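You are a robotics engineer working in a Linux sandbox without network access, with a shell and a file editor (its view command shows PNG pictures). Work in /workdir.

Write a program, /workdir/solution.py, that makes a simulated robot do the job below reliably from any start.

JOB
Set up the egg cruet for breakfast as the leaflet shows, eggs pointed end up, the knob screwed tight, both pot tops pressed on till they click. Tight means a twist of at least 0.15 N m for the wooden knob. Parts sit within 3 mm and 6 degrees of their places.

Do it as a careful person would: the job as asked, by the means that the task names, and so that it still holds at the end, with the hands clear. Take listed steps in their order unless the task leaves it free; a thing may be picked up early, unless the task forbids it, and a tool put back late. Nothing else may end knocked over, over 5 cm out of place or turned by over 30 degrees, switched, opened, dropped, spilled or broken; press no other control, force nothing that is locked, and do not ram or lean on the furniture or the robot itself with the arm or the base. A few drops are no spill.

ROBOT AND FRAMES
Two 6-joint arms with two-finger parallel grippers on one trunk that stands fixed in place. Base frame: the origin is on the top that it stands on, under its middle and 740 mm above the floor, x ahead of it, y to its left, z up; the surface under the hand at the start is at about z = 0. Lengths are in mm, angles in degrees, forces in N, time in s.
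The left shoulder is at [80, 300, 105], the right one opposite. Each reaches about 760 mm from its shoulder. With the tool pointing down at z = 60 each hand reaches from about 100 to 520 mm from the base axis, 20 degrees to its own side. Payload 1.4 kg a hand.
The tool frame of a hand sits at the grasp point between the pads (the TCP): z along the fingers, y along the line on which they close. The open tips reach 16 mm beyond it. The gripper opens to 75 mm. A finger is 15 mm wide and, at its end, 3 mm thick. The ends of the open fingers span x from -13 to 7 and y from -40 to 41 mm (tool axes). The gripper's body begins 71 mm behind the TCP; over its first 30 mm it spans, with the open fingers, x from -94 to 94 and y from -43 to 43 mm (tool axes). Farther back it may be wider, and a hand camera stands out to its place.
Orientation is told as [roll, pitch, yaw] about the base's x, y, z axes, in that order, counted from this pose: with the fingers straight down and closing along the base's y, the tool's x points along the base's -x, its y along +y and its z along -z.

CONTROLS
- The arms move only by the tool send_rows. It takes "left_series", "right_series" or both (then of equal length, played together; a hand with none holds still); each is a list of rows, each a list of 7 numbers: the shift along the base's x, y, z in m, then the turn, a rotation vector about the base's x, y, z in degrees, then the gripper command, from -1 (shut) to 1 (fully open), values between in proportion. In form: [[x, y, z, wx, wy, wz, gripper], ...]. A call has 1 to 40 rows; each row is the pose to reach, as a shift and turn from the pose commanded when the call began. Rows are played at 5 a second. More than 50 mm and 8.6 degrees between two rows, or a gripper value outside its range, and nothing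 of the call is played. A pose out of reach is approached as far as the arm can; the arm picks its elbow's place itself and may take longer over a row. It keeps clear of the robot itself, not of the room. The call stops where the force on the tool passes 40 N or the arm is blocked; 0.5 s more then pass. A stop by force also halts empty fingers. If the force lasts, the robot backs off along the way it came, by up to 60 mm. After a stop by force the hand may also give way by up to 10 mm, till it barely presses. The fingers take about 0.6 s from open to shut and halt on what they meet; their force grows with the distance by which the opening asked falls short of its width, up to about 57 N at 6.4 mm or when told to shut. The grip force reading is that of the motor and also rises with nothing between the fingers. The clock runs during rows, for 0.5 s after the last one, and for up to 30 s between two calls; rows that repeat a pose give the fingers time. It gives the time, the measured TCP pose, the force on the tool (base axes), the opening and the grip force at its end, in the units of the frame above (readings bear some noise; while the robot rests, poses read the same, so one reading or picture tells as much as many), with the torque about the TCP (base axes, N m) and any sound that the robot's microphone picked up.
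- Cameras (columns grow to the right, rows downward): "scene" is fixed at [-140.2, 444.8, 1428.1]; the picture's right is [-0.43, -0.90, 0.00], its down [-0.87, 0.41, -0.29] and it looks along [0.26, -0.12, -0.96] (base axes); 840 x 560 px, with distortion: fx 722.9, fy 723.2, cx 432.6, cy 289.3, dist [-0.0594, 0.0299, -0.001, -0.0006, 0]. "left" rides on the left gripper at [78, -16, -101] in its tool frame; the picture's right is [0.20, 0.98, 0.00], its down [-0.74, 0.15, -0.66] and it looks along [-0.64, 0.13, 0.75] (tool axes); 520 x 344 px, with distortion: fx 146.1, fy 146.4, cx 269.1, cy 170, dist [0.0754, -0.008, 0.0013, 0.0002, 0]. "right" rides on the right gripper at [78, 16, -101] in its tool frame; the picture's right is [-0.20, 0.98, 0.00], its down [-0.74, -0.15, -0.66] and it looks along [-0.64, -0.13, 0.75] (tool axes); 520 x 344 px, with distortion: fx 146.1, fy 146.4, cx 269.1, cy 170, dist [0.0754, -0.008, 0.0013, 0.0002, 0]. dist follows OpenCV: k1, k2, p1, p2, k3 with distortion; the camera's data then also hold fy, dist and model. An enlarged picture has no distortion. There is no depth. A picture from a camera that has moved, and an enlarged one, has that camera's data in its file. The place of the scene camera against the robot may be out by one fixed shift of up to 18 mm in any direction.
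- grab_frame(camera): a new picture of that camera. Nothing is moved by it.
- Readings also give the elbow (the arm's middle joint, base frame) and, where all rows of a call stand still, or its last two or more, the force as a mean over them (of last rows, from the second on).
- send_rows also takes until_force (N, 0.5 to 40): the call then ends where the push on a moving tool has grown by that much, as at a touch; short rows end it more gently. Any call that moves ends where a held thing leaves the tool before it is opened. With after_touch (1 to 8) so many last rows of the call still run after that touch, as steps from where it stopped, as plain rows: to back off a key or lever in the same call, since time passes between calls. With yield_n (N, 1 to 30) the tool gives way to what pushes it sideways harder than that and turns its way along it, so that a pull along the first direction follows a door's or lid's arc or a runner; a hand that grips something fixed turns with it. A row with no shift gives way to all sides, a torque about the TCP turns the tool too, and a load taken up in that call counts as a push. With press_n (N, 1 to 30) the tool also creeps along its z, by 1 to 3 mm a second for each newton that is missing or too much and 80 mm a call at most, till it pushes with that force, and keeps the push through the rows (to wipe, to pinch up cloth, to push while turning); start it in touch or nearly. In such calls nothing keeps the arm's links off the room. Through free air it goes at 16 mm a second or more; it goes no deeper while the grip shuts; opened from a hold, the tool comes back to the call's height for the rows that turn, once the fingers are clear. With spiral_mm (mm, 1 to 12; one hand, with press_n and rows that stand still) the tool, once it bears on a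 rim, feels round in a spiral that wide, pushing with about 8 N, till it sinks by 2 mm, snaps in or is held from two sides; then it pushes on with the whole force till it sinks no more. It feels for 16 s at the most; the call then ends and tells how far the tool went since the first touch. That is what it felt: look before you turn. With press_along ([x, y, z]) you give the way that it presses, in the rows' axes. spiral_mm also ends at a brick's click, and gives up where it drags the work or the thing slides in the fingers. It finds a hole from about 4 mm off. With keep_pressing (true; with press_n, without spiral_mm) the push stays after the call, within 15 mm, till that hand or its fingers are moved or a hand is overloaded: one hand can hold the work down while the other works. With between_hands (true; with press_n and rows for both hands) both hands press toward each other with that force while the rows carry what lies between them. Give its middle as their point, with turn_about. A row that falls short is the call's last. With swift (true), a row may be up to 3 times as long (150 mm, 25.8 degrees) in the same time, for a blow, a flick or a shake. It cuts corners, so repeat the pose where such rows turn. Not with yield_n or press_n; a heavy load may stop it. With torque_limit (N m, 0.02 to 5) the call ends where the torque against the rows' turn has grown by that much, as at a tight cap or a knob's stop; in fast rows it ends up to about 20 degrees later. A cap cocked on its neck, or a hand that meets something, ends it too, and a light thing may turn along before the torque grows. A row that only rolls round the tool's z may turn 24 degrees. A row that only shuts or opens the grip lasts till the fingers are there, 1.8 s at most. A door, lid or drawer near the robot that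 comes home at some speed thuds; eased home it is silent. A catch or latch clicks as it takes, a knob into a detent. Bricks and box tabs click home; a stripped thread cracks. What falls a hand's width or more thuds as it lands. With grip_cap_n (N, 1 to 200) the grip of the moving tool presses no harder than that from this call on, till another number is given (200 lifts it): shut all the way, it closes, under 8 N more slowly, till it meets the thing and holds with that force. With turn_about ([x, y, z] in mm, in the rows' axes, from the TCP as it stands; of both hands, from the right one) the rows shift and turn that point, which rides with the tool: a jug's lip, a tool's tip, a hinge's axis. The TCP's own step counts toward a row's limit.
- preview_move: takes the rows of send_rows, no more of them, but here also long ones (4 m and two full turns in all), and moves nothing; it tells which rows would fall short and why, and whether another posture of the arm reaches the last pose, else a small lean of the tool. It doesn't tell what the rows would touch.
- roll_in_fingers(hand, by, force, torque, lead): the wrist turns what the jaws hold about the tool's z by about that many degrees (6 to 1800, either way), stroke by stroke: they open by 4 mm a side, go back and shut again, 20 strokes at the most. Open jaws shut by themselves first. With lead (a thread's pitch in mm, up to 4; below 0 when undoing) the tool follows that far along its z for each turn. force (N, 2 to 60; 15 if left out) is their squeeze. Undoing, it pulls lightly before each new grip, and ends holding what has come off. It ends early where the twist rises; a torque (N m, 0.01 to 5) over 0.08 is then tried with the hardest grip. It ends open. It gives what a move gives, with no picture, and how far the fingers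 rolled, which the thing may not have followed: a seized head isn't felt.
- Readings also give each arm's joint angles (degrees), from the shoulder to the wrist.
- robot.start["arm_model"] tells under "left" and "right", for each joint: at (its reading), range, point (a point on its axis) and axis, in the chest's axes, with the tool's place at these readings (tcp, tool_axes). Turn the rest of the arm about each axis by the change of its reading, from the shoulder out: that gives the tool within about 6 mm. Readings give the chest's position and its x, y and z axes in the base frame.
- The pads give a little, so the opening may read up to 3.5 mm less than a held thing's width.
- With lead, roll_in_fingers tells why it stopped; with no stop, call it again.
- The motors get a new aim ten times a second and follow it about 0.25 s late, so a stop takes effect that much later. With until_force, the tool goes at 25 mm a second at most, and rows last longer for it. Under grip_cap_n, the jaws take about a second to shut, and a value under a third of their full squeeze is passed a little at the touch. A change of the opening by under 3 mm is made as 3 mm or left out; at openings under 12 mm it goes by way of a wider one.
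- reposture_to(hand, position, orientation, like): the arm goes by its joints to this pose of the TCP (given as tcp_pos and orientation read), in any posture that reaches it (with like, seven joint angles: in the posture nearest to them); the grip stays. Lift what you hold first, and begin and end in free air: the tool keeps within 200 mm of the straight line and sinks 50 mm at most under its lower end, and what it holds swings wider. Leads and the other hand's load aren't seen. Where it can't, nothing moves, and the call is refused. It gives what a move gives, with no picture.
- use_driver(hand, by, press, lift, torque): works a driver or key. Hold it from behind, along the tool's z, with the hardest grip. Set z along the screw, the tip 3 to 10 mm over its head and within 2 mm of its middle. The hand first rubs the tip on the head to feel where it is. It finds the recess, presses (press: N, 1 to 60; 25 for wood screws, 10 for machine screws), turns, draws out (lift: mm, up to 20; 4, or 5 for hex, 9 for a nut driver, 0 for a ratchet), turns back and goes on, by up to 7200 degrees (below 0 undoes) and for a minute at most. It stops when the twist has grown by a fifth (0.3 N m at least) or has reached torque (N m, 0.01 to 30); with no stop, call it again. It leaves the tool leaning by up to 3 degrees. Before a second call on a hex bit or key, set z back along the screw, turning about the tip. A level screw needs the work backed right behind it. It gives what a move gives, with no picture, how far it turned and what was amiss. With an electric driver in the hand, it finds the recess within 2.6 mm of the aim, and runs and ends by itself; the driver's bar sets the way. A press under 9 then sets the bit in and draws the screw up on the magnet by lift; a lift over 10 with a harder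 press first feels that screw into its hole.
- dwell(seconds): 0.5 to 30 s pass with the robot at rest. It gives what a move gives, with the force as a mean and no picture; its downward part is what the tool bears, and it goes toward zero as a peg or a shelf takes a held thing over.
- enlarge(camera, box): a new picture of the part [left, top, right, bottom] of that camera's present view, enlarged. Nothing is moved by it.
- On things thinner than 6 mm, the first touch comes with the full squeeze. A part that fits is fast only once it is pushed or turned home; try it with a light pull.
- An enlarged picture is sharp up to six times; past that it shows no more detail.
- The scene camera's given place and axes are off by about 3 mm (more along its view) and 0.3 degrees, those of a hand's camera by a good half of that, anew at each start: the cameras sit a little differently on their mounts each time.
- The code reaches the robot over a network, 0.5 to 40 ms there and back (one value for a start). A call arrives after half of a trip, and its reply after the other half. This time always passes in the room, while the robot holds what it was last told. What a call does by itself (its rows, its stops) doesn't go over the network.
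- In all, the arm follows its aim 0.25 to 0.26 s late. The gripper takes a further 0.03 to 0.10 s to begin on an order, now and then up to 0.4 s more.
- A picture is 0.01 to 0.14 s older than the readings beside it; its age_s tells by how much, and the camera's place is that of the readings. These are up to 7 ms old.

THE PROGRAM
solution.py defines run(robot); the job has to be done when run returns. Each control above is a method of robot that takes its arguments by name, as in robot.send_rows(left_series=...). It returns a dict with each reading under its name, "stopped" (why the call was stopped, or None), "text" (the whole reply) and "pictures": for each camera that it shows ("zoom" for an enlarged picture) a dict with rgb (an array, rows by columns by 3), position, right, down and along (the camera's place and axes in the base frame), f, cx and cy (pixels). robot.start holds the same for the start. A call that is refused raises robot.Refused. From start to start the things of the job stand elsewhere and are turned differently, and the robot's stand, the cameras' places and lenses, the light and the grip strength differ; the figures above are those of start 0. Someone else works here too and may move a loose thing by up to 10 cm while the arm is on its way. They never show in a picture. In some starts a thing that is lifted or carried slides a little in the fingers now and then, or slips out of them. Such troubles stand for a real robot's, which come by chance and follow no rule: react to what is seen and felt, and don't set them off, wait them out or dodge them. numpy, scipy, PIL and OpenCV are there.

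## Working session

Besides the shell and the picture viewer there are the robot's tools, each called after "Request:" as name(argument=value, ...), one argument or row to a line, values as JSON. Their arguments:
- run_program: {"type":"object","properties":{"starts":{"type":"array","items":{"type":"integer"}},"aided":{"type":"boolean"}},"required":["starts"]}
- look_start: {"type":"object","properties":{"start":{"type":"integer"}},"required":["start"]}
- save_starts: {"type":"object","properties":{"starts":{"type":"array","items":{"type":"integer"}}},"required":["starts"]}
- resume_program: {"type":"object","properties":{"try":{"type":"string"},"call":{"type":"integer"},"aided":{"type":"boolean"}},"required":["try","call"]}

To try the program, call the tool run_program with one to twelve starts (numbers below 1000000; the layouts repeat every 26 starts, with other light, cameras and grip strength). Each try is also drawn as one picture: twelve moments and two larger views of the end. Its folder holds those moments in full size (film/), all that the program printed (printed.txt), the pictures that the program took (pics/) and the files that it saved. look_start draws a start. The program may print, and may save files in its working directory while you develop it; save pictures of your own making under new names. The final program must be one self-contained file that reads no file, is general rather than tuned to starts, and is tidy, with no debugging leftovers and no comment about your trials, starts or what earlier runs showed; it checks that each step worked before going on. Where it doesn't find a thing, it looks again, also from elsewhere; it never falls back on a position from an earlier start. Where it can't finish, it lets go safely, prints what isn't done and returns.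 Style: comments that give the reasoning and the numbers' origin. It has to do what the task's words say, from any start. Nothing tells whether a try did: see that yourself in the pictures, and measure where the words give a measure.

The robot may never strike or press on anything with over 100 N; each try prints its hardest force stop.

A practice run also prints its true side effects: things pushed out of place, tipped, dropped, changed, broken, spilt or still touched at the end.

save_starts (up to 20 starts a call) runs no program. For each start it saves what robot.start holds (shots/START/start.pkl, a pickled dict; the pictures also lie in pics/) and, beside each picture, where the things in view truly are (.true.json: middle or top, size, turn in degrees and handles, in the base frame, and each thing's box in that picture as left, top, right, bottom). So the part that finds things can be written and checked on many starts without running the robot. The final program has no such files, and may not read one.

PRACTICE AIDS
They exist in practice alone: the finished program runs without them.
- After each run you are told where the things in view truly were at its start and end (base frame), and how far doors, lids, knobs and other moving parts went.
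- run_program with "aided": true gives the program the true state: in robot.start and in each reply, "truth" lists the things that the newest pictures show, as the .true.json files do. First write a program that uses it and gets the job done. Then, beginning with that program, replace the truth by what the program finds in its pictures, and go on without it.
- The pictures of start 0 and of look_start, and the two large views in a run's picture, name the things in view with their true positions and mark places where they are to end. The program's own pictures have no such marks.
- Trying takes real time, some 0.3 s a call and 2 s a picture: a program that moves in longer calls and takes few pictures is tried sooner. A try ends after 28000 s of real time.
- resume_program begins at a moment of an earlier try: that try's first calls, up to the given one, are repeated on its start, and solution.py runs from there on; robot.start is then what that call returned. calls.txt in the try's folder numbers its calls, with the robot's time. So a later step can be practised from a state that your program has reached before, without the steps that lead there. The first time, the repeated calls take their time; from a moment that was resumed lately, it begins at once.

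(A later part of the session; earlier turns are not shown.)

```bash
cd /workdir && cat src/f_bench.py
```

```text
# ---------------------------------------------------------------- what lies on the table

# In the order of searching: what is large or has a colour of its own comes first and explains edges away for the rest.
WANTED = {"base": 1, "tray": 2, "leaflet": 1, "block": 1, "cup": 4, "egg": 4, "gallery": 1, "column": 1, "pot": 2,
          "top": 2, "knob": 1, "spoon": 4}
# These are only in the way, and are not missed if they can't be made out.
SCENERY = ("nest", "leaflet")
# Two of a kind, and which of their colour figures is the greater for the second: brightness or yellowness.
PAIRS = {"pot": ("pepper", "salt", 0), "top": ("silver", "gold", 2)}
# By how many degrees a part may turn in the fingers between two looks, about the tool's axes. An egg's turn hardly shows.
LOOSENESS = {"egg": (0.1, 0.1, 0.0), "gallery": (0.7, 3.0, 2.0), "spoon": (3.0, 3.0, 3.0)}
# Pictures don't tell how these are turned about their own axis. A spoon seen from the front looks the same within
# 5 degrees; the hole that it came from tells better.
SPINLESS = ROUND + ("spoon",)


def resting_doubt(thing, mm, close=False):
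    """A thing that stands on something known can only be off along the table, and in its turn if that shows.

    Just how a fallen part lies can only be told from a `close` picture.
    """
    spin = min(130 / np.abs(thing.R @ size_of(thing.kind))[:2].max(), 3.0)
    if thing.kind in LYING and tilt_of(thing.pose) > 3:
        return mm * np.array([1, 1, 0.6 * close, spin * close, spin * close, spin])
    return mm * np.array([1, 1, 0, 0, 0, spin * (thing.kind not in SPINLESS)])


def least_score(thing):
    """The share of its edges that a thing shows if it is where it should be. The block's long ones still fit when it has slid."""
    return 0.45 if thing.kind == "block" else 0.29


def gauge(arm, picture):
    """Finds how the held part sits in the fingers, unless the picture shows it just as before.

    A bright part mirrors what it nears, and edges behind it then pass for its own. So only the first three
    pictures of a grip count, and they count together, as the part stays while the background changes.
    """
    picture = copy.copy(picture)
    picture.camera = Thing("camera", arm.mount)
    part, hand = Thing(arm.held.kind, arm.in_hand), Thing("hand", solids=hand_solids(arm.width), margin=0.5)
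    doubt = np.eye(6)
    doubt[:3, 3:] = np.radians(np.cross(np.eye(3), part.p)).T
    doubt *= (1.0, 0.3, 1.0) + LOOSENESS.get(part.kind, (0.7, 3.0, 0.0))
    if part.kind == "spoon":
        doubt[:, 3:] = doubt[:, 3:] @ part.R * (1, 1, 0)
    part.doubt = doubt / 1000
    unmoved = fit([picture], [part], [hand], [part], (0.8,))
    part.doubt = doubt * (4 if unmoved < 0.3 else 1.5)
    hunt([picture], part, [hand])
    arm.held.score, arm.held.count = max(part.score, unmoved), part.count
    say("  held %.2f %.2f" % (unmoved, part.score), "SLID" * int(part.score > unmoved + 0.15 and len(arm.album) > 0), change(arm.in_hand, part.pose), arm.width)  #DEV
    if part.score > unmoved + 0.15 or not arm.album:
        arm.album, arm.in_hand = [], part.pose
    if len(arm.album) < 3:
        arm.album.append(picture)
        part.pose, part.doubt = arm.in_hand, doubt
        fit(arm.album, [part], [hand], [part], (3.0, 2.5, 1.5, 0.8))
        arm.in_hand = part.pose
    arm.held.pose = arm.tool @ arm.in_hand


def middle_of(kind, pose):
    return carry(pose, extent(kind)).mean(0)


def levelled(kind, pose):
    """Little shows how a lying part has rolled, so its y axis is kept level, for the jaws to close along."""
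    roll = wrap(np.degrees(np.arctan2(-pose[2, 1], -pose[2, 0])), 180.0 if kind == "spoon" else 360.0)
    return pose @ turn(Z, roll) if kind in SPINLESS and 30 < tilt_of(pose) < 150 else pose


def alike(find, known):
    """Whether a find is too near a known thing of its kind, or too like its counterpart in colour, to be another one."""
    kind = find.kind
    return (norm(middle_of(kind, find.pose) - middle_of(kind, known.pose)) < 0.8 * np.median(size_of(kind))
            or kind in PAIRS and abs(find.colour - known.colour)[PAIRS[kind][2]] < 0.25)


class Bench:
    """The arms and the things, kept up to date with the cameras."""

    def __init__(self, robot):
        self.robot = robot
        self.arms = [Arm(robot, hand) for hand in SIDE]
        self.stand, self.table = Thing("stand", margin=5.0), Thing("table")
        self.eye = Thing("camera", camera_pose(robot.start["pictures"]["scene"]))
        # The grippers are grey, and every camera sees one: a hand's sees its palm, the scene camera both backs.
        palm, back = grid(range(-60, 10, 5), range(-35, 36, 5), -66), grid(range(-60, -25, 4), range(-20, 21, 4), range(-200, -70, 10))
        greys = {arm.hand: carry(arm.tool, palm) for arm in self.arms}
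        greys["scene"] = np.concatenate([carry(arm.tool, back) for arm in self.arms])
        self.gains = {name: Picture(data, Thing("camera", camera_pose(data))).balance(greys[name])
                      for name, data in robot.start["pictures"].items()}
        self.parts = [Thing(kind, name=name) for kind, number in WANTED.items() for name in PAIRS.get(kind, [kind] * number)[:number]]
        for part in self.parts:
            part.known = False
        self.vacated, self.put_off, self.shunned, self.ring_shades = [], [], [], []
        self.busy, self.tight = (None, None), False

    @property
    def things(self):
        return [t for t in self.parts if t.root.known]

    @property
    def missing(self):
        return [t for t in self.parts if not t.known and t.kind not in SCENERY and t not in self.put_off]

    def all(self, kind):
        return [t for t in self.things if kind in (t.kind, t.name)]

    def one(self, kind):
        return next(t for t in self.parts if kind in (t.kind, t.name))

    def other(self, arm):
        return self.arms[arm is self.arms[0]]

    def perch(self, thing):
        """A seat just where the thing is now."""
        host, depth = (thing.seat.host, thing.seat.depth) if thing.seat else (self.table, 0.0)
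        return Seat(host, inv(host.pose) @ thing.pose, depth)

    def holes(self):
        """The block's holes, for a spoon with its hollow toward the robot."""
        return [Seat(self.one("block"), frame((0, y, 76.0 - COLLAR)), COLLAR) for y in (-75, -25, 25, 75)]

    def steps(self):
        """The leaflet, picture by picture: a part's name and its seats."""
        base, white = self.one("base"), RING_X * np.sign(np.median(self.ring_shades or [1.0]))
        yield "column", [Seat(base, shift(Z, PLATE), ROD_TOP - PLATE)]
        yield "cup", [Seat(base, frame(p), 13.0) for p in grid((PEG_XY, -PEG_XY), (PEG_XY, -PEG_XY), PLATE)]
        yield "salt", [Seat(base, frame((white, 0, PLATE)), 9.2)]
        yield "pepper", [Seat(base, frame((-white, 0, PLATE)), 9.2)]
        yield "silver", [Seat(self.one("salt"), shift(Z, 46.0), 8.0)]
        yield "gold", [Seat(self.one("pepper"), shift(Z, 46.0), 8.0)]
        yield "egg", [Seat(cup, shift(Z, 25.5), 19.5) for cup in self.parts if cup.kind == "cup"]
        yield "gallery", [Seat(base, shift(Z, 96.0), ROD_TOP - 96.0)]
        yield "knob", [Seat(base, shift(Z, KNOB_HOME), ROD_TOP - KNOB_HOME)]
        yield "spoon", [Seat(self.one("gallery"), turn(Z, 90.0 * k) @ frame((-SLOT_X, 0, 6.0 - COLLAR)), COLLAR) for k in range(4)]

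    def racks(self, part):
        """The empty seats in which a part that can't stand by itself may wait."""
        if part.kind == "spoon":
            seats = dict(self.steps())["spoon"] + self.holes()
            seats = [Seat(s.host, s.local @ turn(Z, way), s.depth) for s in seats for way in (0.0, 180.0)]
        else:
            seats = [Seat(nest, np.eye(4), 12.0) for nest in self.all("nest") if part.kind == "egg"]
        return [s for s in seats if self.vacant(s, part)]

    def vacant(self, seat, part):
        return all(t is part or norm(t.p - seat.pose[:3, 3]) > 20 for t in self.all(part.kind))

    def floor(self, points):
        """The points set down on the table, a tray or the base's plate."""
        points = points * (1, 1, 0)
        for thing in self.all("tray") + self.all("base"):
            inside = (np.abs(thing.local(points)) < extent(thing.kind)[1])[..., :2].all(-1)
            points = points + inside[..., None] * Z * (PLATE if thing.kind == "base" else TRAY_FLOOR)
        return points

    def lose(self, thing):
        say("LOST", thing.name, thing.p, thing.score, thing.count)  #DEV
        self.vacated.append((thing.kind, thing.pose))
        if thing.kind == "tray" or thing.root.kind == "nest":
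            # Nests are part of their tray and too faint to be found, but for the eggs in them.
            self.parts = [t for t in self.parts if t.kind != "nest" or any(egg.root is t for egg in self.all("egg") if egg is not thing)]
        thing.known, thing.seat, thing.parent = False, None, None
        self.put_off = [t for t in self.put_off if t is not thing]

    def picture(self, name, camera, box=None):
        if box is None:
            return Picture(self.robot.grab_frame(camera=name)["pictures"][name], camera, self.gains[name])
        return Picture(self.robot.enlarge(camera=name, box=box)["pictures"]["zoom"], camera, self.gains[name])

    def remoteness(self, points):
        """How far points are outside the likely zone: around trays and base, and around where a missing thing last was."""
        zones = [(t.p, 350) for t in self.all("tray") + self.all("base")]
        zones += [(np.array([330, y, 0]), 350) for y in (-330, 0, 330) if len(zones) < 3]
        zones += [(t.p, 150) for t in self.missing if t.p.any()]
        return np.maximum(np.min([norm((points - centre)[..., :2], axis=-1) - radius for centre, radius in zones], axis=0), 0)

    def scan(self, name, whole, cells, screens, thorough):
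        """Searches table cells for the missing things: large ones in a camera's whole picture, the rest in enlarged tiles."""
        around = TABLE[(cKDTree(cells).query(TABLE)[0] < 120) & whole.holds(whole.project(TABLE))]
        for kind in LARGE:
            self.recognise(kind, name, whole, [(whole, around)], screens, thorough)
        if name == "scene" or self.missing:
            cells = cells[thorough | (self.remoteness(cells) == 0)]
            tiles = [(self.picture(name, whole.camera, box), some) for box, some in tiles_over(whole, cells)]
            if name == "scene":
                self.align_eye([whole] + [tile for tile, _ in tiles], screens)
            for kind in [k for k in WANTED if k not in LARGE]:
                self.recognise(kind, name, whole, tiles, screens, thorough)

    def candidates(self, part, tilts, tiles, screens):
        """Where the tiles seem to show the part, with all that sits in it; the most convincing first."""
        kind, size = part.kind, size_of(part.kind).max()
        riders = [t for t in self.parts if t.seat and t.root is part]
        solids = part.solids + [s.carried(inv(part.pose) @ t.pose) for t in riders for s in t.solids]
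        # What has gone astray may also sit in a seat.
        seats = [s for s in dict(self.steps()).get(part.name, []) if self.vacant(s, part)] + self.racks(part)
        seats = [s for s in seats if s.host.root.known and any(k == kind for k, _ in self.vacated)]
        hits, tried = [], []
        for picture, cells in tiles:
            # The leaflet stands behind the base; elsewhere, walls and doors look much like it.
            cells = self.floor(cells[(kind != "leaflet") | (norm(cells - self.one("base").p - 200 * X, axis=1) < 160)])
            hits += [(*hit, None, picture) for tilt in tilts for hit in search(picture, kind, solids, tilt, cells)]
            hits += [(1.0, s.pose, s, picture) for s in seats if picture.holds(picture.project(s.pose[:3, 3]), 30)]
        for score, pose, seat, picture in sorted(hits, key=lambda hit: -hit[0]):
            if score < 0.15 or len(tried) > WANTED[kind] * len(tilts) + len(seats) + 8:
                break
            thing = Thing(kind, pose, solids=solids)
            body = thing.skin(max(4.0, size // 20))
            body = thing.world(0.7 * body + 0.3 * body.mean(0))
            if any(norm(change(t.pose, pose) / np.repeat((size, 250), 3)) < 0.25 for t in tried):
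                continue
            seen = picture.shows(body + 3 * Z, screens)
            taken = not seat and kind != "tray" and any((t.distance(body + 3 * Z) < -0.5).mean() > 0.06 for t in self.things)
            if seen.mean() < 0.3 or taken:
                continue
            thing.seat, thing.colour = seat, np.median(picture.colours(body[seen]), axis=0)
            if riders or suits(kind, thing.colour):
                thing.doubt = resting_doubt(thing, 1.0 if seat else 4.0) + (0, 0, 6.0 * (kind in LARGE), 0, 0, 0)
                self.rate(thing, picture, screens, (2.0, 1.2, 0.8))
                tried.append(thing)
        return sorted(tried, key=lambda t: -t.score)

    def rate(self, thing, picture, screens, blur):
        """Fits a find and scores it, about 1 for a true one. Edges that are hidden or belong to a known thing prove nothing."""
        fit([picture], [thing], screens, [thing], blur)
        edges, explained = Edges(picture, [thing], screens), cKDTree(Edges(picture, self.things + [self.stand], [], 2.0).pixels)
        new = (explained.query(edges.pixels)[0] > 2.0).sum() / max(len(Edges(picture, [thing], []).owner), 20)
        thing.score = (thing.score + edges.weakest_support()) * min(1.0, new / 0.6) if new else 0.0

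    def recognise(self, kind, name, whole, tiles, screens, thorough):
        """Searches for the missing things of one kind. A `thorough` search takes less for granted and accepts more."""
        wanted = [t for t in self.parts if t.kind == kind and not t.known]
        astray = [pose for k, pose in self.vacated if k == kind]
        if not wanted or (kind == "leaflet" and not self.all("base")):
            return
        # Only the knob is laid out on its side, and spoons stand in their block; what has gone astray may lie anyhow.
        tilts = {"leaflet": (30,), "spoon": ()}.get(kind, (0,)) + LYING.get(kind, ()) * bool(thorough or astray or kind == "knob")
        screens, close_ups = screens + self.things, []
        found = [t for t in self.candidates(wanted[0], tilts, tiles, screens) if t.score > 0.55][:len(wanted) * len(tilts) + 3]
        first = {t: t.score for t in found}  #DEV
        for thing in found:
            points = thing.world(thing.skin(4.0))
            if kind not in LARGE or thing.score < 0.9 and np.ptp(whole.project(points), axis=0).min() < 90:
                # Only a closer picture tells a standing part from a lying one, or from a chance pattern.
                close = next((p for p in close_ups if p.holds(p.project(points), 20).all()), None)
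                close_ups.append(close or self.picture(name, whole.camera, close_box(whole, points)))
                thing.doubt = resting_doubt(thing, 2.0, True) + np.array([0, 0, 1.5, 4, 4, 0]) * bool(astray and not thing.seat)
                thing.doubt[2] += 6.0 * (kind in LARGE)
                self.rate(thing, close_ups[-1], screens, (4.0, 2.5, 1.5, 0.8))
            thing.score -= self.remoteness(thing.p) / 1000 + 0.05 * (kind in LYING and tilt_of(thing.pose) > 30)
            if kind == "tray" and self.all("base"):
                # The trays flank the base; the grain of a wooden table can look like one farther off.
                thing.score -= max(norm(thing.p - self.one("base").p) - 400, 0) / 1000
            thing.score -= 0.15 * sum(norm(change(pose, thing.pose) * (1, 1, 1, 0.3, 0.3, 0.3)) < 12 for pose in astray)
        found.sort(key=lambda t: -t.score)
        if found:  #DEV
            say("cand", kind, *[f'{first[t]:.2f}>{t.score:.2f}@{t.p[0]:.0f},{t.p[1]:.0f}/{tilt_of(t.pose):.0f}' for t in found])  #DEV
            self.robot.cands(kind, found, len(wanted))  #DEV
        for thing in found:
            if wanted and thing.score > (0.62 if thorough else 0.75) and not any(alike(thing, t) for t in self.all(kind)):
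                self.adopt(wanted.pop(0), thing)
        if kind in PAIRS and not wanted and not any(t.seat for t in self.all(kind)):
            *names, telling = PAIRS[kind]
            for thing, label in zip(sorted(self.all(kind), key=lambda t: t.colour[telling]), names):
                thing.name = label

    def adopt(self, part, found):
        """Takes a find for a missing part. What sits in the part has moved with it."""
        upright, pose = tilt_of(found.pose) < 5, levelled(part.kind, found.pose)
        if upright:
            pose = frame(middle_of(part.kind, pose) - middle_of(part.kind, np.eye(4))) @ turn(Z, yaw_of(pose))
        if not found.seat:
            lowest = carry(pose, np.concatenate([s.start for s in part.solids]))[:, 2].min()
            pose = shift(Z, self.floor(middle_of(part.kind, pose))[2] - lowest * (part.kind in LYING) - pose[2, 3] * (part.kind in LARGE)) @ pose
        if part.kind == "tray":
            for thing in [t for t in self.things if found.distance(t.p + 2 * Z) < 0 and t.root.p[2] < 1]:
                thing.pose, thing.root.doubt = shift(Z, TRAY_FLOOR) @ thing.pose, resting_doubt(thing.root, 2.5)
        if part.kind in ("base", "block") and part.R[:, 0] @ pose[:3, 0] < 0:
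            pose = pose @ turn(Z, 180.0)
        move = pose @ inv(part.pose)
        for rider in [t for t in self.parts if t.root is part]:
            rider.pose = move @ rider.pose
        part.known, part.seat, part.colour, part.doubt = True, found.seat, found.colour, resting_doubt(part, 2.5)
        if part.kind == "egg" and tilt_of(pose) < 60 and not part.seat:
            nest = Thing("nest", frame(self.floor(part.world(20 * Z))), (2.5, 2.5, 0, 0, 0, 0))
            self.parts = [t for t in self.parts if t.kind != "nest" or norm(t.p - nest.p) > 30] + [nest]
            part.seat, part.doubt = Seat(nest, inv(nest.pose) @ pose, 12.0), part.doubt * (not upright)
        if part.kind == "block" and not any(k == "spoon" for k, _ in self.vacated):
            for spoon, hole in zip([t for t in self.missing if t.kind == "spoon"], self.holes()):
                spoon.known, spoon.seat, spoon.pose, spoon.doubt = True, hole, hole.pose, resting_doubt(spoon, 1.0)

    def align_eye(self, pictures, screens):
        """Fits the scene camera to the known things.

        At first it sets the frame itself, but its given height may be 18 mm off; how large the things look tells by how much.
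        Later the hands know better, and it shows what has been moved meanwhile.
        """
        loose = [t for t in self.things if not t.seat and all(arm.held is not t for arm in self.arms)]
        if loose and self.arms[0].sightings:
            self.eye.doubt = np.array([10.0, 10.0, 10.0, 0.4, 0.4, 0.4])
            fit(pictures, loose, screens + self.things, [self.eye], (10, 7, 5, 3, 2))
            say("recheck", *[f'{t.name}{t.score:.2f}' for t in loose])  #DEV
            for thing in loose:
                if thing.count > 30 and thing.score < 0.2 and thing.kind not in SCENERY:
                    self.lose(thing)
        elif loose and not self.eye.doubt.any():
            self.eye.doubt = np.array([0, 0, 10.0, 0.2, 0.2, 0])
            for thing in self.things:
                thing.doubt, thing.parent = resting_doubt(thing, 10.0), thing.seat and thing.root
            fit(pictures, loose, screens + self.things, [self.eye] + loose, (5, 3, 2, 1.2, 0.8))
            for thing in self.things:
                thing.doubt = resting_doubt(thing, 1.5)
            say("eye", self.eye.p - self.robot.start["pictures"]["scene"]["position"], np.array([t.score for t in loose]))  #DEV

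    def find_fingers(self, arm):
        """The camera sits some millimetres off its given place; the open fingers show by how much."""
        camera = Thing("camera", arm.mount, (2.5, 2.5, 2.5, 0, 0, 0))
        whole = Picture(self.robot.start["pictures"][arm.hand], camera)
        close = self.picture(arm.hand, camera, box_around(whole, grid((-10, 8), (-50, 50), (20, -15)), 90))
        roots = Thing("hand", solids=[box(40, 70, -40, -22, at=(-30, 0, 0))])
        if fit([close], fingertips(arm.width), [roots], [camera], (8, 6, 4, 3, 2, 1, 0.7)) > 0.55:
            arm.mount = camera.pose
            return True
        return False

    def look(self, arm, *details):
        """Fits the camera's pose, the things in view and the held one to a new picture, and notes what has gone.

        Each of the details, a set of points, gets an enlarged picture too. Returns the pictures and what hides things.
        """
        self.robot.state(self, "look", arm.hand, details)  #DEV
        camera, held = arm.camera(), arm.held
        wide = self.picture(arm.hand, camera)
        hand = Thing("hand", solids=hand_solids(arm.width), margin=0.5)
        screens = [hand, self.stand, self.other(arm).body(self.other(arm).q)] + [held] * bool(held)
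        things = [t for t in self.things if t not in (held, self.other(arm).held)]
        for thing in things + screens:
            thing.parent = camera if thing in (held, hand) else thing.seat and thing.root
        expected = camera.pose

        def attempt(swivel, blur=(3.0, 2.0, 1.0)):
            camera.pose = frame(arm.tool[:3, 3], rot(swivel)) @ frame(-arm.tool[:3, 3]) @ expected
            hand.pose = camera.pose @ inv(arm.mount)
            if held:
                held.pose = hand.pose @ arm.in_hand
            return fit([wide], things, screens, [camera], blur) if blur else 0.0

        attempt(np.zeros(3), ())
        bare, novice = not things or len(Edges(wide, things, screens).owner) < 100, len(arm.sightings) < 3
        if not bare and (novice or attempt(np.zeros(3)) < 0.45):
            attempt(np.zeros(3), ())
            swivels = [np.zeros(3)] + swivel_search(wide, things, screens, arm.tool[:3, 3], 8.0 if novice else 2.0)
            if attempt(max(swivels, key=attempt)) < 0.25 and novice:
                raise Lost(f"the {arm.hand} camera does not show what it should")
        pictures = [wide] + [self.picture(arm.hand, camera, box_around(wide, points, 120)) for points in details]
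        score = 0  #DEV
        if things:
            fit(pictures, things, screens, [camera] + things, (3.0, 2.0, 1.2, 0.8) if details else (2.0, 1.2, 0.8))
            score = sum(t.score * t.count for t in things) / max(sum(t.count for t in things), 1)  #DEV
            arm.learn(camera)
        for thing in things:
            # Halved certainty, since the things' errors are not independent; and never quite certain.
            thing.doubt = np.minimum(thing.doubt, np.maximum(2 * np.sqrt(np.diag(thing.covariance)), resting_doubt(thing, 0.5)))
            if thing.kind == "base" and thing.count > 100:
                # But the base becomes the fixed point, or camera and things would creep off together, look by look.
                thing.doubt[:2] *= 0.7
        say("look", arm.hand, "%.2f" % score, "BARE" * bare, "cam", change(expected @ inv(arm.mount), arm.tool), *[f'{t.name}{t.score:.2f}/{t.count:.0f}' for t in things if t.count > 12 and t.score < 0.35])  #DEV
        if held:
            held.count = 0
            if wide.shows(held.world(held.skin(4.0)), things).mean() > 0.8:
                gauge(arm, pictures[-1])
        self.robot.fitted(pictures, things + [held] * bool(held), screens)  #DEV
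        self.compare_rings(wide, screens + things)
        for thing in sorted(things, key=lambda t: t.seat is not None):
            if thing.root.known and thing.count > 12 and thing.score < least_score(thing) and norm(thing.p - camera.p) < 380:
                self.second_look(arm.hand, wide, thing, screens + self.things)
            thing.pose = levelled(thing.kind, thing.pose)
        return pictures, screens

    def second_look(self, name, wide, thing, screens):
        """A thing's edges were not where they should be: is it only a little off, too hidden to tell, or gone?"""
        points = thing.world(thing.skin(6.0))
        if thing.kind in SCENERY or wide.shows(points, [s for s in screens if s.root is not thing]).mean() < 0.3:
            return
        pictures = [wide, self.picture(name, wide.camera, box_around(wide, points, 130))]
        placed = thing.seat and thing.root.kind in LARGE
        double = Thing(thing.kind, thing.pose, resting_doubt(thing, 0.7 if placed else 4.0))
        hunt(pictures, double, [s for s in screens if s is not thing])
        thing.score = double.score
        say("  second look", thing.name, double.score, double.count, change(thing.pose, double.pose))  #DEV
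        if double.count > 30 and double.score < (0.18 if placed else least_score(thing)):
            self.lose(thing)
        elif not placed:
            move = double.pose @ inv(thing.pose)
            for rider in [t for t in self.things if t.root is thing.root]:
                rider.pose = move @ rider.pose

    def compare_rings(self, picture, screens):
        """Notes how much lighter the ring on the base's +x side looks than the other; shine misleads a single picture."""
        base = self.one("base")
        rings = [base.world(skin(solid, 3.0)) + 0.6 * Z for solid in SHAPES["base"][3:5]]
        seen = [picture.shows(ring, [s for s in screens if s is not base]) for ring in rings]
        if base.known and min(s.mean() for s in seen) > 0.4 and not any(pot.seat for pot in self.all("pot")):
            self.ring_shades.append(np.subtract(*[np.median(picture.colours(r[s])[:, 0]) for r, s in zip(rings, seen)]))
```

```bash
cd /workdir && cat src/i_job.py
```

```text
# ---------------------------------------------------------------- the job

class Job(Scout):
    def open_steps(self):
        """What is left to do, in the leaflet's order: the name, the parts not yet in place and their empty seats."""
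        for name, seats in self.steps():
            empty = [s for s in seats if all(t.seat != s for t in self.all(name))]
            if empty or (name == "knob" and not self.tight):
                yield name, [t for t in self.all(name) if t.seat not in seats], empty

    def free_spots(self, relief, radius):
        """A dozen places, far apart, with room around them. The table surely reaches between the trays and the arms."""
        known = [t.world(grid(*extent(t.kind).T)) for t in self.all("tray") + self.all("base")]
        outline = Hull(np.vstack(known + [grid((60, 130), (-300, 300), (0, 10))]))
        cells = self.floor(TABLE[(outline.distance(TABLE + 5 * Z) < 0) & (TABLE[:, 0] > 130)])
        cells = cells[(relief.gap(cells, round(radius)) > -1.5) & (cells[:, 2] < PLATE)]
        spots = sorted(cells, key=lambda c: norm(c - (230, 0, 0)))[:1]
        while 0 < len(spots) < min(14, len(cells)):
            spots.append(cells[np.argmax(cKDTree(spots).query(cells)[0])])
        return spots

    def relays(self, thing, relief):
        """Where a part may wait while the hand takes a new grip or the other hand takes over."""
        kind = thing.kind
        yaws = {"egg": (), "spoon": (), "gallery": (0.0, 45.0)}.get(kind, (0.0,))
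        poses = [frame(spot) @ turn(Z, yaw) for yaw in yaws for spot in self.free_spots(relief, size_of(kind)[0] / 2 + 16)]
        if tilt_of(thing.pose) > 30 and kind != "gallery":
            # The wrist can't stand a part up from every side, so it may first have to be laid another way round.
            poses += [frame(spot) @ turn(Z, 45.0 * k) @ resting(kind, LYING[kind][0] * (-1 if thing.R[2, 0] > 0.5 else 1))
                      for spot in self.free_spots(relief, size_of(kind)[2] / 2 + 22)[:6] for k in range(8)]
        return [Seat(self.table, pose) for pose in poses] + self.racks(thing)

    def steer(self, arm, target, detail, within):
        """Looks and corrects till the held part, or else the tool, is at target().

        Each correction lands only within half a millimetre or so; after several, a little more must do.
        """
        for attempt in range(8):
            self.look(arm, detail())
            self.check(arm)
            offset = arm.in_hand if arm.held else np.eye(4)
            miss = change(target(), arm.tool @ offset)
            say("  steer", miss)  #DEV
            if max(norm(miss[:2]), abs(miss[2]) / 2, norm(miss[3:]) / 2) < within + 0.2 * attempt:
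                return
            arm.settle(target() @ inv(offset))
        raise Trouble(f"the {arm.hand} hand does not come to its mark")

    def check(self, arm):
        if arm.held and arm.width < 1.0:
            raise Slipped(f"the {arm.held.name} has slipped out")
        if arm.held and arm.held.count > 30 and arm.held.score < 0.3:
            raise Trouble(f"the {arm.held.name} has slid in the fingers")
        if self.missing:
            raise Lost(f"the {self.missing[0].name} is not where it was")

    def pick(self, move):
        arm, thing, grip, kind = move.arm, move.thing, move.grip, move.thing.kind

        def detail():
            return carry(arm.tool @ arm.in_hand if arm.held else thing.pose, thing.skin(4.0))

        arm.jaws = opening_for(kind, grip, 8.0)
        self.travel(arm, arm.joints(shift(Z, rise_for(kind)) @ thing.pose @ grip))
        for loose in [thing.root] + [thing] * bool(thing.doubt.any()):
            loose.doubt = np.maximum(loose.doubt, resting_doubt(loose, 1.5, True))
        self.steer(arm, lambda: shift(Z, rise_for(kind)) @ thing.pose @ grip, detail, 3.5)
        arm.settle(shift(Z, 0.5) @ thing.pose @ grip)
        self.steer(arm, lambda: shift(Z, 0.5) @ thing.pose @ grip, detail, 0.8 if kind == "egg" else 1.0)
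        say("  thing", thing.name, thing.score, thing.count, thing.p)  #DEV
        if kind == "spoon" and tilt_of(thing.pose) > 80:
            arm.rise(-6.0)  # till the fingertips touch what it lies on
        arm.set_jaws(0.0, grip_cap_n=GRIPS[kind].squeeze)
        say("  shut", arm.width, arm.reply[arm.hand + "_gripper_force"], change(thing.pose @ grip, arm.tool), arm.force)  #DEV
        if arm.width < 1.0:
            self.lose(thing)
        if not max(width_at(kind, grip) - 7, 1.0) <= arm.width < width_at(kind, grip) + 3:
            raise Trouble(f"the fingers did not close on the {thing.name}")
        seat, thing.seat = self.perch(thing), None
        arm.held, arm.in_hand, arm.album = thing, inv(arm.tool) @ thing.pose, []
        heights = np.linspace(0, seat.depth + HOVER + 2, int(seat.depth / 7) + 4)[1:]
        arm.play(arm.joints(drawn_out(arm, seat, best_slant(arm, kind, seat, thing.pose @ grip)[0], heights) @ arm.tool))
        if kind == "spoon":
            # Loosely held it could follow its hole; now its long handle must not lever it round.
            arm.set_jaws(0.0, grip_cap_n=45)
        self.look(arm, detail())
        self.check(arm)
        say("  lifted", arm.width, "tilt", tilt_of(thing.pose), arm.force)  #DEV

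    def place(self, move):
        arm, thing, seat, kind = move.arm, move.thing, move.seat, move.thing.kind
        spin = yaw_of(move.grip_there @ arm.in_hand)
        spin = spin if kind in ROUND else 90.0 * round(spin / 90.0)
        points, slant = thing.skin(4.0), best_slant(arm, kind, seat, seat.pose @ turn(Z, spin) @ inv(arm.in_hand))[0]
        # Pressed onto a slot's near rim a spoon slides in, on the far rim it slides off. So it is aimed a millimetre
        # toward the camera, and after a miss to either side of that.
        near = move.grip_there[0, 0]
        aims = list(1.15 * near + np.copysign(0.9, near) * np.array([0, 1, -1, 0, 2])) if kind == "spoon" else [0.0] * 3

        def goal(height=0.0):
            return drawn_out(arm, seat, slant, height) @ seat.pose @ shift(X, aims[0]) @ turn(Z, spin)

        def hover(height):
            if tilt_of(move.grip_there @ arm.in_hand) > 8:
                raise Trouble(f"the {thing.name} has turned in the fingers")
            return goal(seat.depth + height)

        def detail():
            return np.r_[carry(arm.tool @ arm.in_hand, points), carry(goal(max(seat.depth - 20, -5)), points[points[:, 2] < 12])]

        corners = way_to(self, arm, arm.joints(hover(HOVER) @ inv(arm.in_hand)))
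        if len(corners) > 2 and norm(change(*arm.tool_at(corners[-2:]))[:2]) < 120:
            # A look before going down among the other parts: they may have been moved meanwhile.
            self.follow(arm, corners[:-1])
            self.look(arm, carry(arm.tool @ arm.in_hand, points))
            self.check(arm)
            corners = way_to(self, arm, arm.joints(hover(HOVER) @ inv(arm.in_hand)))
        self.follow(arm, corners)
        # An egg is let go just over its seat, so that the fingertips stay off the rim; the others stop on a catch or thread.
        short = {"egg": 3.0, "top": 1.5, "knob": 6.0}.get(kind, 0.0) * (seat is move.goal)
        while aims:
            self.steer(arm, lambda: hover(HOVER), detail, 7.0)
            arm.settle(hover(4.5) @ inv(arm.in_hand))
            self.steer(arm, lambda: hover(4.0), detail, 0.7 if seat.depth else 1.5)
            self.robot.state(self, "bring", "hovering")  #DEV
            arm.heard = ""
            if self.sink(arm, lambda height: goal(short + height), seat.depth - short, 5.0 if kind == "egg" else 2.0):
                break
            self.look(arm, detail())
            if thing.p[2] < goal(short + 2.0)[2, 3] and norm(change(goal(), thing.pose)[:2]) < 6:
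                break
            heights = np.linspace(thing.p[2] - goal()[2, 3], seat.depth + HOVER + 2, int(seat.depth / 10) + 4)
            arm.play(arm.joints(goal(heights[1:]) @ inv(goal(heights[0])) @ arm.tool))
            arm.album = []
            del aims[0]
        else:
            raise Trouble(f"the {thing.name} does not go in")
        if seat is move.goal and kind == "top":
            self.snap(arm)
        if seat is move.goal and kind == "knob":
            self.twist(arm, 100.0, 8.0)
        spin = yaw_of(inv(seat.pose) @ arm.tool @ arm.in_hand) if kind == "spoon" else spin * (kind not in ROUND)
        arm.set_jaws(arm.width + 13.0)
        thing.pose = shift(Z, short if kind == "knob" else 0.0) @ seat.pose @ turn(Z, spin)
        arm.held, thing.seat = None, seat if seat.depth else None
        arm.rise(rise_for(kind), 8.0)
        self.inspect(arm, thing)

    def sink(self, arm, way, depth, enough=2.0):
        """Lowers the held part along way(height), pressing with a few newtons at most. Says if it got low `enough`."""
        def height():
            return (arm.tool @ arm.in_hand - way(0.0))[2, 3]

        def on_course():
            return norm(change(way(height()), arm.tool @ arm.in_hand)[:2]) < 7.0 or not depth

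        def command(lag):
            """Joint friction alone makes the hand lag by up to 4 mm. More is resistance, and is met with a straight push."""
            push = height() - aimed - 3.0 if lag > 5.0 else 0.0
            return arm.joints(way(aimed + push) @ inv(arm.in_hand)) + arm.pressing(push / arm.give())

        # A spoon is not shaken: its tip would stay put and its bowl turn in the fingers.
        aimed, sent, patience, shaken = height(), arm.q, 3.0 + 3.0 * arm.give(), not depth or arm.held.kind == "spoon"
        while height() > 0.7 and on_course():
            lag = height() - aimed
            if lag < patience:
                step = min(height() + 1.5, 7.0 if height() > depth - 6 else 4.0 if lag > 4 else 18.0)
                aimed -= step
                before, sent = sent, command(lag)
                arm.nudge(sent - before, int(step / 4) + 3)
            elif shaken or height() < enough:
                break
            else:
                # Caught on a rim: small widening circles let it find the opening.
                angles = np.arange(1, 19) * np.pi / 3
                circles = np.c_[np.cos(angles), np.sin(angles), 0 * angles] * (1.0 + angles[:, None] / 7)
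                arm.play(arm.joints(frame(np.r_[circles, np.zeros((1, 3))]) @ arm.tool))
                shaken = True
                say("  SHAKEN")  #DEV
            say("  sink", aimed, height(), arm.force, change(way(height()), arm.tool @ arm.in_hand))  #DEV
        reached = height() < enough and on_course()
        if height() - aimed > 4.0:
            aimed = height() - 3.0
            arm.nudge(command(0.0) - sent, 4)
        if not reached:  #DEV
            say("  MISSED", height())  #DEV
        return reached

    def snap(self, arm):
        """Presses a top harder and harder till it clicks; a catch takes up to 25 N, and the robot stops at 40."""
        arm.set_jaws(0.0, grip_cap_n=50)
        load = 0.0
        while load < 36 and not arm.clicked:
            arm.bear(4.0)
            load += 4.0
            say("  press", load, arm.tool[:3, 3], arm.force)  #DEV
        if load and not arm.reply["stopped"]:
            arm.bear(-load)

    def inspect(self, arm, thing):
        """Measures how a part that was just let go sits. If it is askew, it counts as loose again."""
        expected = inv(thing.root.pose) @ thing.pose if thing.seat else thing.pose
        thing.doubt = np.array([1.5, 1.5, 1.5, 2, 2, 0 if thing.kind in SPINLESS else 3])
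        pictures, screens = self.look(arm, thing.world(thing.skin(4.0)))
        self.check(arm)
        if thing.score < 0.45:
            thing.doubt = np.array([4, 4, 4, 6, 6, 0 if thing.kind in SPINLESS else 8.0])
            hunt(pictures, thing, screens + self.things)
        expected = thing.root.pose @ expected if thing.seat else expected
        off, slant = middle_of(thing.kind, thing.pose) - middle_of(thing.kind, expected), tilt_of(thing.pose)
        say("  PLACED", thing.name, thing.score, thing.count, off, slant, yaw_of(inv(expected) @ thing.pose))  #DEV
        thing.doubt = resting_doubt(thing, 1.0)
        # A spoon hangs straight by itself once it is in its slot, and its distance from the camera is hard to tell.
        askew = norm(off) > (5.0 if thing.kind == "spoon" else 3.0) or slant > 6.0
        # From above, a lean looks much like a shift; so the pictures must also fit a well seated part less.
        double = Thing(thing.kind, expected, (0.6, 0.6, 0.4, 0, 0, 0))
        askew = askew and fit(pictures, [double], [s for s in screens + self.things if s is not thing], [double]) < thing.score - 0.05
        say("  double", double.score)  #DEV
        # What has clicked on or is on its thread can't be lifted off again without the whole cruet.
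        fast = thing.kind == "knob" or thing.kind == "top" and arm.clicked
        if thing.seat and thing.count > 30 and not fast and (askew or thing.kind == "top" and off[2] > 0.5):
            thing.seat = Seat(thing.seat.host, inv(thing.seat.host.pose) @ thing.pose, thing.seat.depth)
            raise Trouble(f"the {thing.name} does not sit right")
        # A seat holds a part to half a millimetre, which is better than the pictures tell; but for the gallery's.
        snug = bool(thing.seat) and thing.kind != "gallery"
        thing.pose, thing.doubt = frame(off * (1, 1, 0) * (not snug)) @ expected, thing.doubt * (not snug or thing.kind == "spoon")

    def twist(self, arm, most, stride):
        """Turns the gripped knob clockwise about the rod, as far as the arm can. Returns the angle and whether it stalled.

        The torque reading wanders by 0.1 N m while the knob runs free, so twice the 0.15 N m asked for is the limit.
        """
        start, axis, angles = arm.tool, frame(self.one("base").p), stride * np.arange(1, min(int(most / stride), 20) + 1)
        q = arm.joints(shift(Z, -angles / 360) @ axis @ turn(Z, -angles) @ inv(axis) @ start)
        free = arm.play(q[np.cumprod(arm.slack(q) > 2) > 0], torque_limit=0.32)
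        return -change(start, arm.tool)[5], not free

    def tighten(self):
        """Screws the knob down stroke by stroke. Its height, 1 mm less for each turn, shows whether it follows."""
        knob, base = self.one("knob"), self.one("base")

        def hold(arm, lean, headings):
            x, y, _ = base.p - arm.foot[:3, 3]
            return frame(np.r_[base.p[:2], knob.p[2]]) @ grip_pose("knob", np.degrees(np.arctan2(y, x)) + headings, lean)

        def half_stroke(arm, lean):
            able = (posture_costs(arm, arm.joints(hold(arm, lean, np.outer((1, -1), range(4, 81, 4))))) < 1.4).all(0)
            above = arm.joints(shift(Z, rise_for("knob")) @ hold(arm, lean, 0.0))
            return 4.0 * np.cumprod(able).sum() * np.isfinite(posture_costs(arm, above))

        def swing(heading):
            now = wrap(yaw_of(arm.tool) - yaw_of(hold(arm, lean, 0.0)))
            arm.play(arm.joints(hold(arm, lean, np.linspace(now, heading, int(abs(heading - now) / 8) + 2)[1:])))

        def detail():
            return knob.world(knob.skin(4.0))

        arm, lean = max(itertools.product(self.arms, range(0, 50, 5)), key=lambda c: half_stroke(*c) - 0.1 * c[1])
        half = half_stroke(arm, lean)
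        self.robot.state(self, "bring", "tighten")  #DEV
        say("TIGHTEN", arm.hand, lean, half)  #DEV
        self.busy = (arm, hold(arm, lean, 0.0))
        self.park(self.other(arm))
        arm.jaws = 42.0
        self.travel(arm, arm.joints(shift(Z, rise_for("knob")) @ hold(arm, lean, 0.0)))
        self.steer(arm, lambda: shift(Z, rise_for("knob")) @ hold(arm, lean, 0.0), detail, 3.5)
        arm.settle(hold(arm, lean, 0.0))
        record, turned, stalled = [], 0.0, False
        while not self.tight:
            swing(half)
            knob.doubt = np.array([0, 0, 1.5, 0, 0, 0])
            self.steer(arm, lambda: hold(arm, lean, half), detail, 1.8)
            home = knob.p[2] < KNOB_HOME + 1.0
            record.append((turned, knob.p[2]))
            earlier = [height for angle, height in record if angle < turned - 500]
            stuck = len(record) > 70 or (earlier and earlier[-1] - knob.p[2] < 0.5)
            # At 40 N the pads slip at about 0.5 N m: far more than is asked for, too little to strip the thread.
            arm.set_jaws(0.0, grip_cap_n=40)
            if arm.width < 18 or stuck and not home:
                self.lose(knob)
                raise Hopeless("the knob does not go down its thread")
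            arm.bear(2.0)
            proof = stalled and home
            angle, stalled = self.twist(arm, *((45.0, 3.0) if proof else (2 * half, 8.0)))
            say("  stroke", knob.p[2], knob.score, turned, angle, stalled, arm.torque, yaw_of(base.pose))  #DEV
            turned += angle
            self.tight = bool((proof and stalled) or stuck)
            arm.set_jaws(42.0)
        swing(0.0)
        arm.rise(rise_for("knob"), 8.0)

    def vetted(self, move):
        """Near its feet and mast the robot keeps more room than `own_room` knows of; grips that it would refuse are struck out."""
        for _ in range(12):
            arm, jaws = move.arm, opening_for(move.thing.kind, move.grip, 8.0)
            if np.isinf(move.cost):
                break
            self.park(self.other(arm))
            tools = [move.seat.pose @ move.grip_there] + [move.thing.pose @ move.grip] * (not arm.held)
            barred = [(arm.hand, tool) for tool in tools if arm.barred(tool, jaws)]
            if not barred:
                break
            say("BARRED", arm.hand, move.cost, barred[0][1][:3, 3])  #DEV
            self.shunned += barred
            move = plan(self, move.thing, move.goal)
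        return move

    def bring(self, things, seats):
        """Fills one of the seats: the hardest first, while there is most room, with the part that suits it best."""
        things = [t for t in things if any(arm.held is t for arm in self.arms)] or things
        for arm in self.arms:
            if arm.held and arm.held not in things:
                self.put_down(arm)
        moves = [min((plan(self, thing, seat) for thing in things), key=lambda m: m.cost) for seat in seats]
        move = max(moves, key=lambda m: m.cost if np.isfinite(m.cost) else -1)
        for _ in range(6):
            move = self.vetted(move)
            self.robot.state(self, "bring", move.thing.name)  #DEV
            say("MOVE", move.thing.name, move.arm.hand, move.cost, move.thing.p.round(), "to", move.seat.pose[:3, 3].round(), "lean", round(np.degrees(np.arctan2(-move.grip[2,0],-move.grip[2,2]))), "yaw", round(yaw_of(move.grip)), "" if move.seat is move.goal else "RELAY")  #DEV
            if np.isinf(move.cost):
                for arm in self.arms:
                    if arm.held:
                        self.put_down(arm)
                # Perhaps it does not lie as it seemed to.
                self.lose(move.thing)
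                raise Hopeless(f"no hand can bring the {move.thing.name} to its place")
            if not move.arm.held:
                self.busy = (move.arm, move.thing.pose @ move.grip)
                self.pick(move)
            self.busy = (move.arm, move.seat.pose @ move.grip_there)
            self.place(move)
            if move.seat == move.goal:
                return
            move = plan(self, move.thing, move.goal)
        raise Trouble(f"the {move.thing.name} gets no nearer to its place")

    def put_down(self, arm):
        """Lowers whatever is in the hand onto a free spot till it touches, however it is held, and lets go."""
        thing, self.busy = arm.held, (arm, arm.tool)
        spots = self.free_spots(Relief([t for t in self.things if t is not thing] + [self.stand]), 45)
        x, y, z = min(spots, key=lambda s: abs(norm(s - arm.foot[:3, 3]) - 280), default=(170, 0, 0))
        heading = np.degrees(np.arctan2(y - arm.foot[1, 3], x - arm.foot[0, 3]))
        self.travel(arm, arm.joints(frame((x, y, z + size_of(thing.kind).max() + 25)) @ aim(heading, 10.0)))
        arm.in_hand, low = np.eye(4), frame((x, y, z + 19)) @ aim(heading, 10.0)
        self.sink(arm, lambda height: shift(Z, height) @ low, 0.0)
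        self.let_go(arm)
        raise Lost(f"the {thing.name} had to be put down")

    def let_go(self, arm):
        width = arm.width
        if arm.held:
            arm.held.pose, width = arm.tool @ arm.in_hand, max(width, width_at(arm.held.kind, inv(arm.in_hand)))
            self.lose(arm.held)
        arm.held = None
        if arm.jaws == 0:
            arm.set_jaws(width + 13.0)
        self.withdraw(arm)

    def withdraw(self, arm):
        """Straight up out of whatever the hand is in, as far as it easily goes."""
        heights = np.arange(0.0, max(190 - arm.tool[2, 3], 1), 10)
        able = np.cumprod(arm.slack(arm.joints(shift(Z, heights) @ arm.tool)) > 1).sum()
        if able > 1:
            arm.rise(heights[able - 1])

    def recover(self, trouble):
        """Gets the hand clear, remembers not to try just the same again, and finds what has gone astray."""
        (arm, tool), self.busy = self.busy, (None, None)
        if arm and not isinstance(trouble, (Lost, Slipped)):
            self.shunned.append((arm.hand, tool))
        arm = next((a for a in self.arms if a.held), arm)
        if arm:
            if arm.held and not isinstance(trouble, Slipped):
                self.withdraw(arm)
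                if arm.held.count > 30 and arm.held.score < 0.3:
                    self.put_down(arm)
            else:
                self.let_go(arm)
        if self.missing or isinstance(trouble, Lost):
            self.survey(arm)

    def assemble(self):
        for arm in self.arms:
            # The hands start lower than the tallest things, so they first rise where they are.
            arm.play(rows_along([arm.q, posture(arm.q[0], norm(chain(arm.q)[-1][:2, 3]), 200.0)]))
        self.work(Lost())

    def work(self, trouble):
        setbacks = 0
        while setbacks < 12:
            try:
                if trouble:
                    self.recover(trouble)
                trouble = None
                name, things, seats = next(self.open_steps(), (None, None, None))
                if not name:
                    return
                if not seats:
                    self.tighten()
                elif things:
                    self.bring(things, seats)
                else:
                    self.put_off = []
                    raise Hopeless("found no " + ", ".join(t.name for t in self.missing))
                setbacks = max(setbacks - 2, 0)
            except (Trouble, self.robot.Refused) as error:
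                say("TROUBLE", error)  #DEV
                print("Setback:", error)
                trouble, setbacks = error, setbacks + (4 if isinstance(error, Hopeless) else 1)

    def finish(self):
        """Leaves both hands empty and clear, and says what is not done."""
        for arm in sorted(self.arms, key=lambda a: a.tool[2, 3]):
            for action in [self.put_down] * bool(arm.held and arm.width >= 1.0) + [self.let_go, self.park]:
                try:
                    action(arm)
                except (Trouble, self.robot.Refused):
                    continue
        undone = [f"{len(seats)} x {name}" if seats else "tightening the knob" for name, _, seats in self.open_steps()]
        print("Not done: " + ", ".join(undone) if undone else "The cruet is set up.")


def run(robot):
    job = Job(robot)
    try:
        job.assemble()
    finally:
        job.finish()
```

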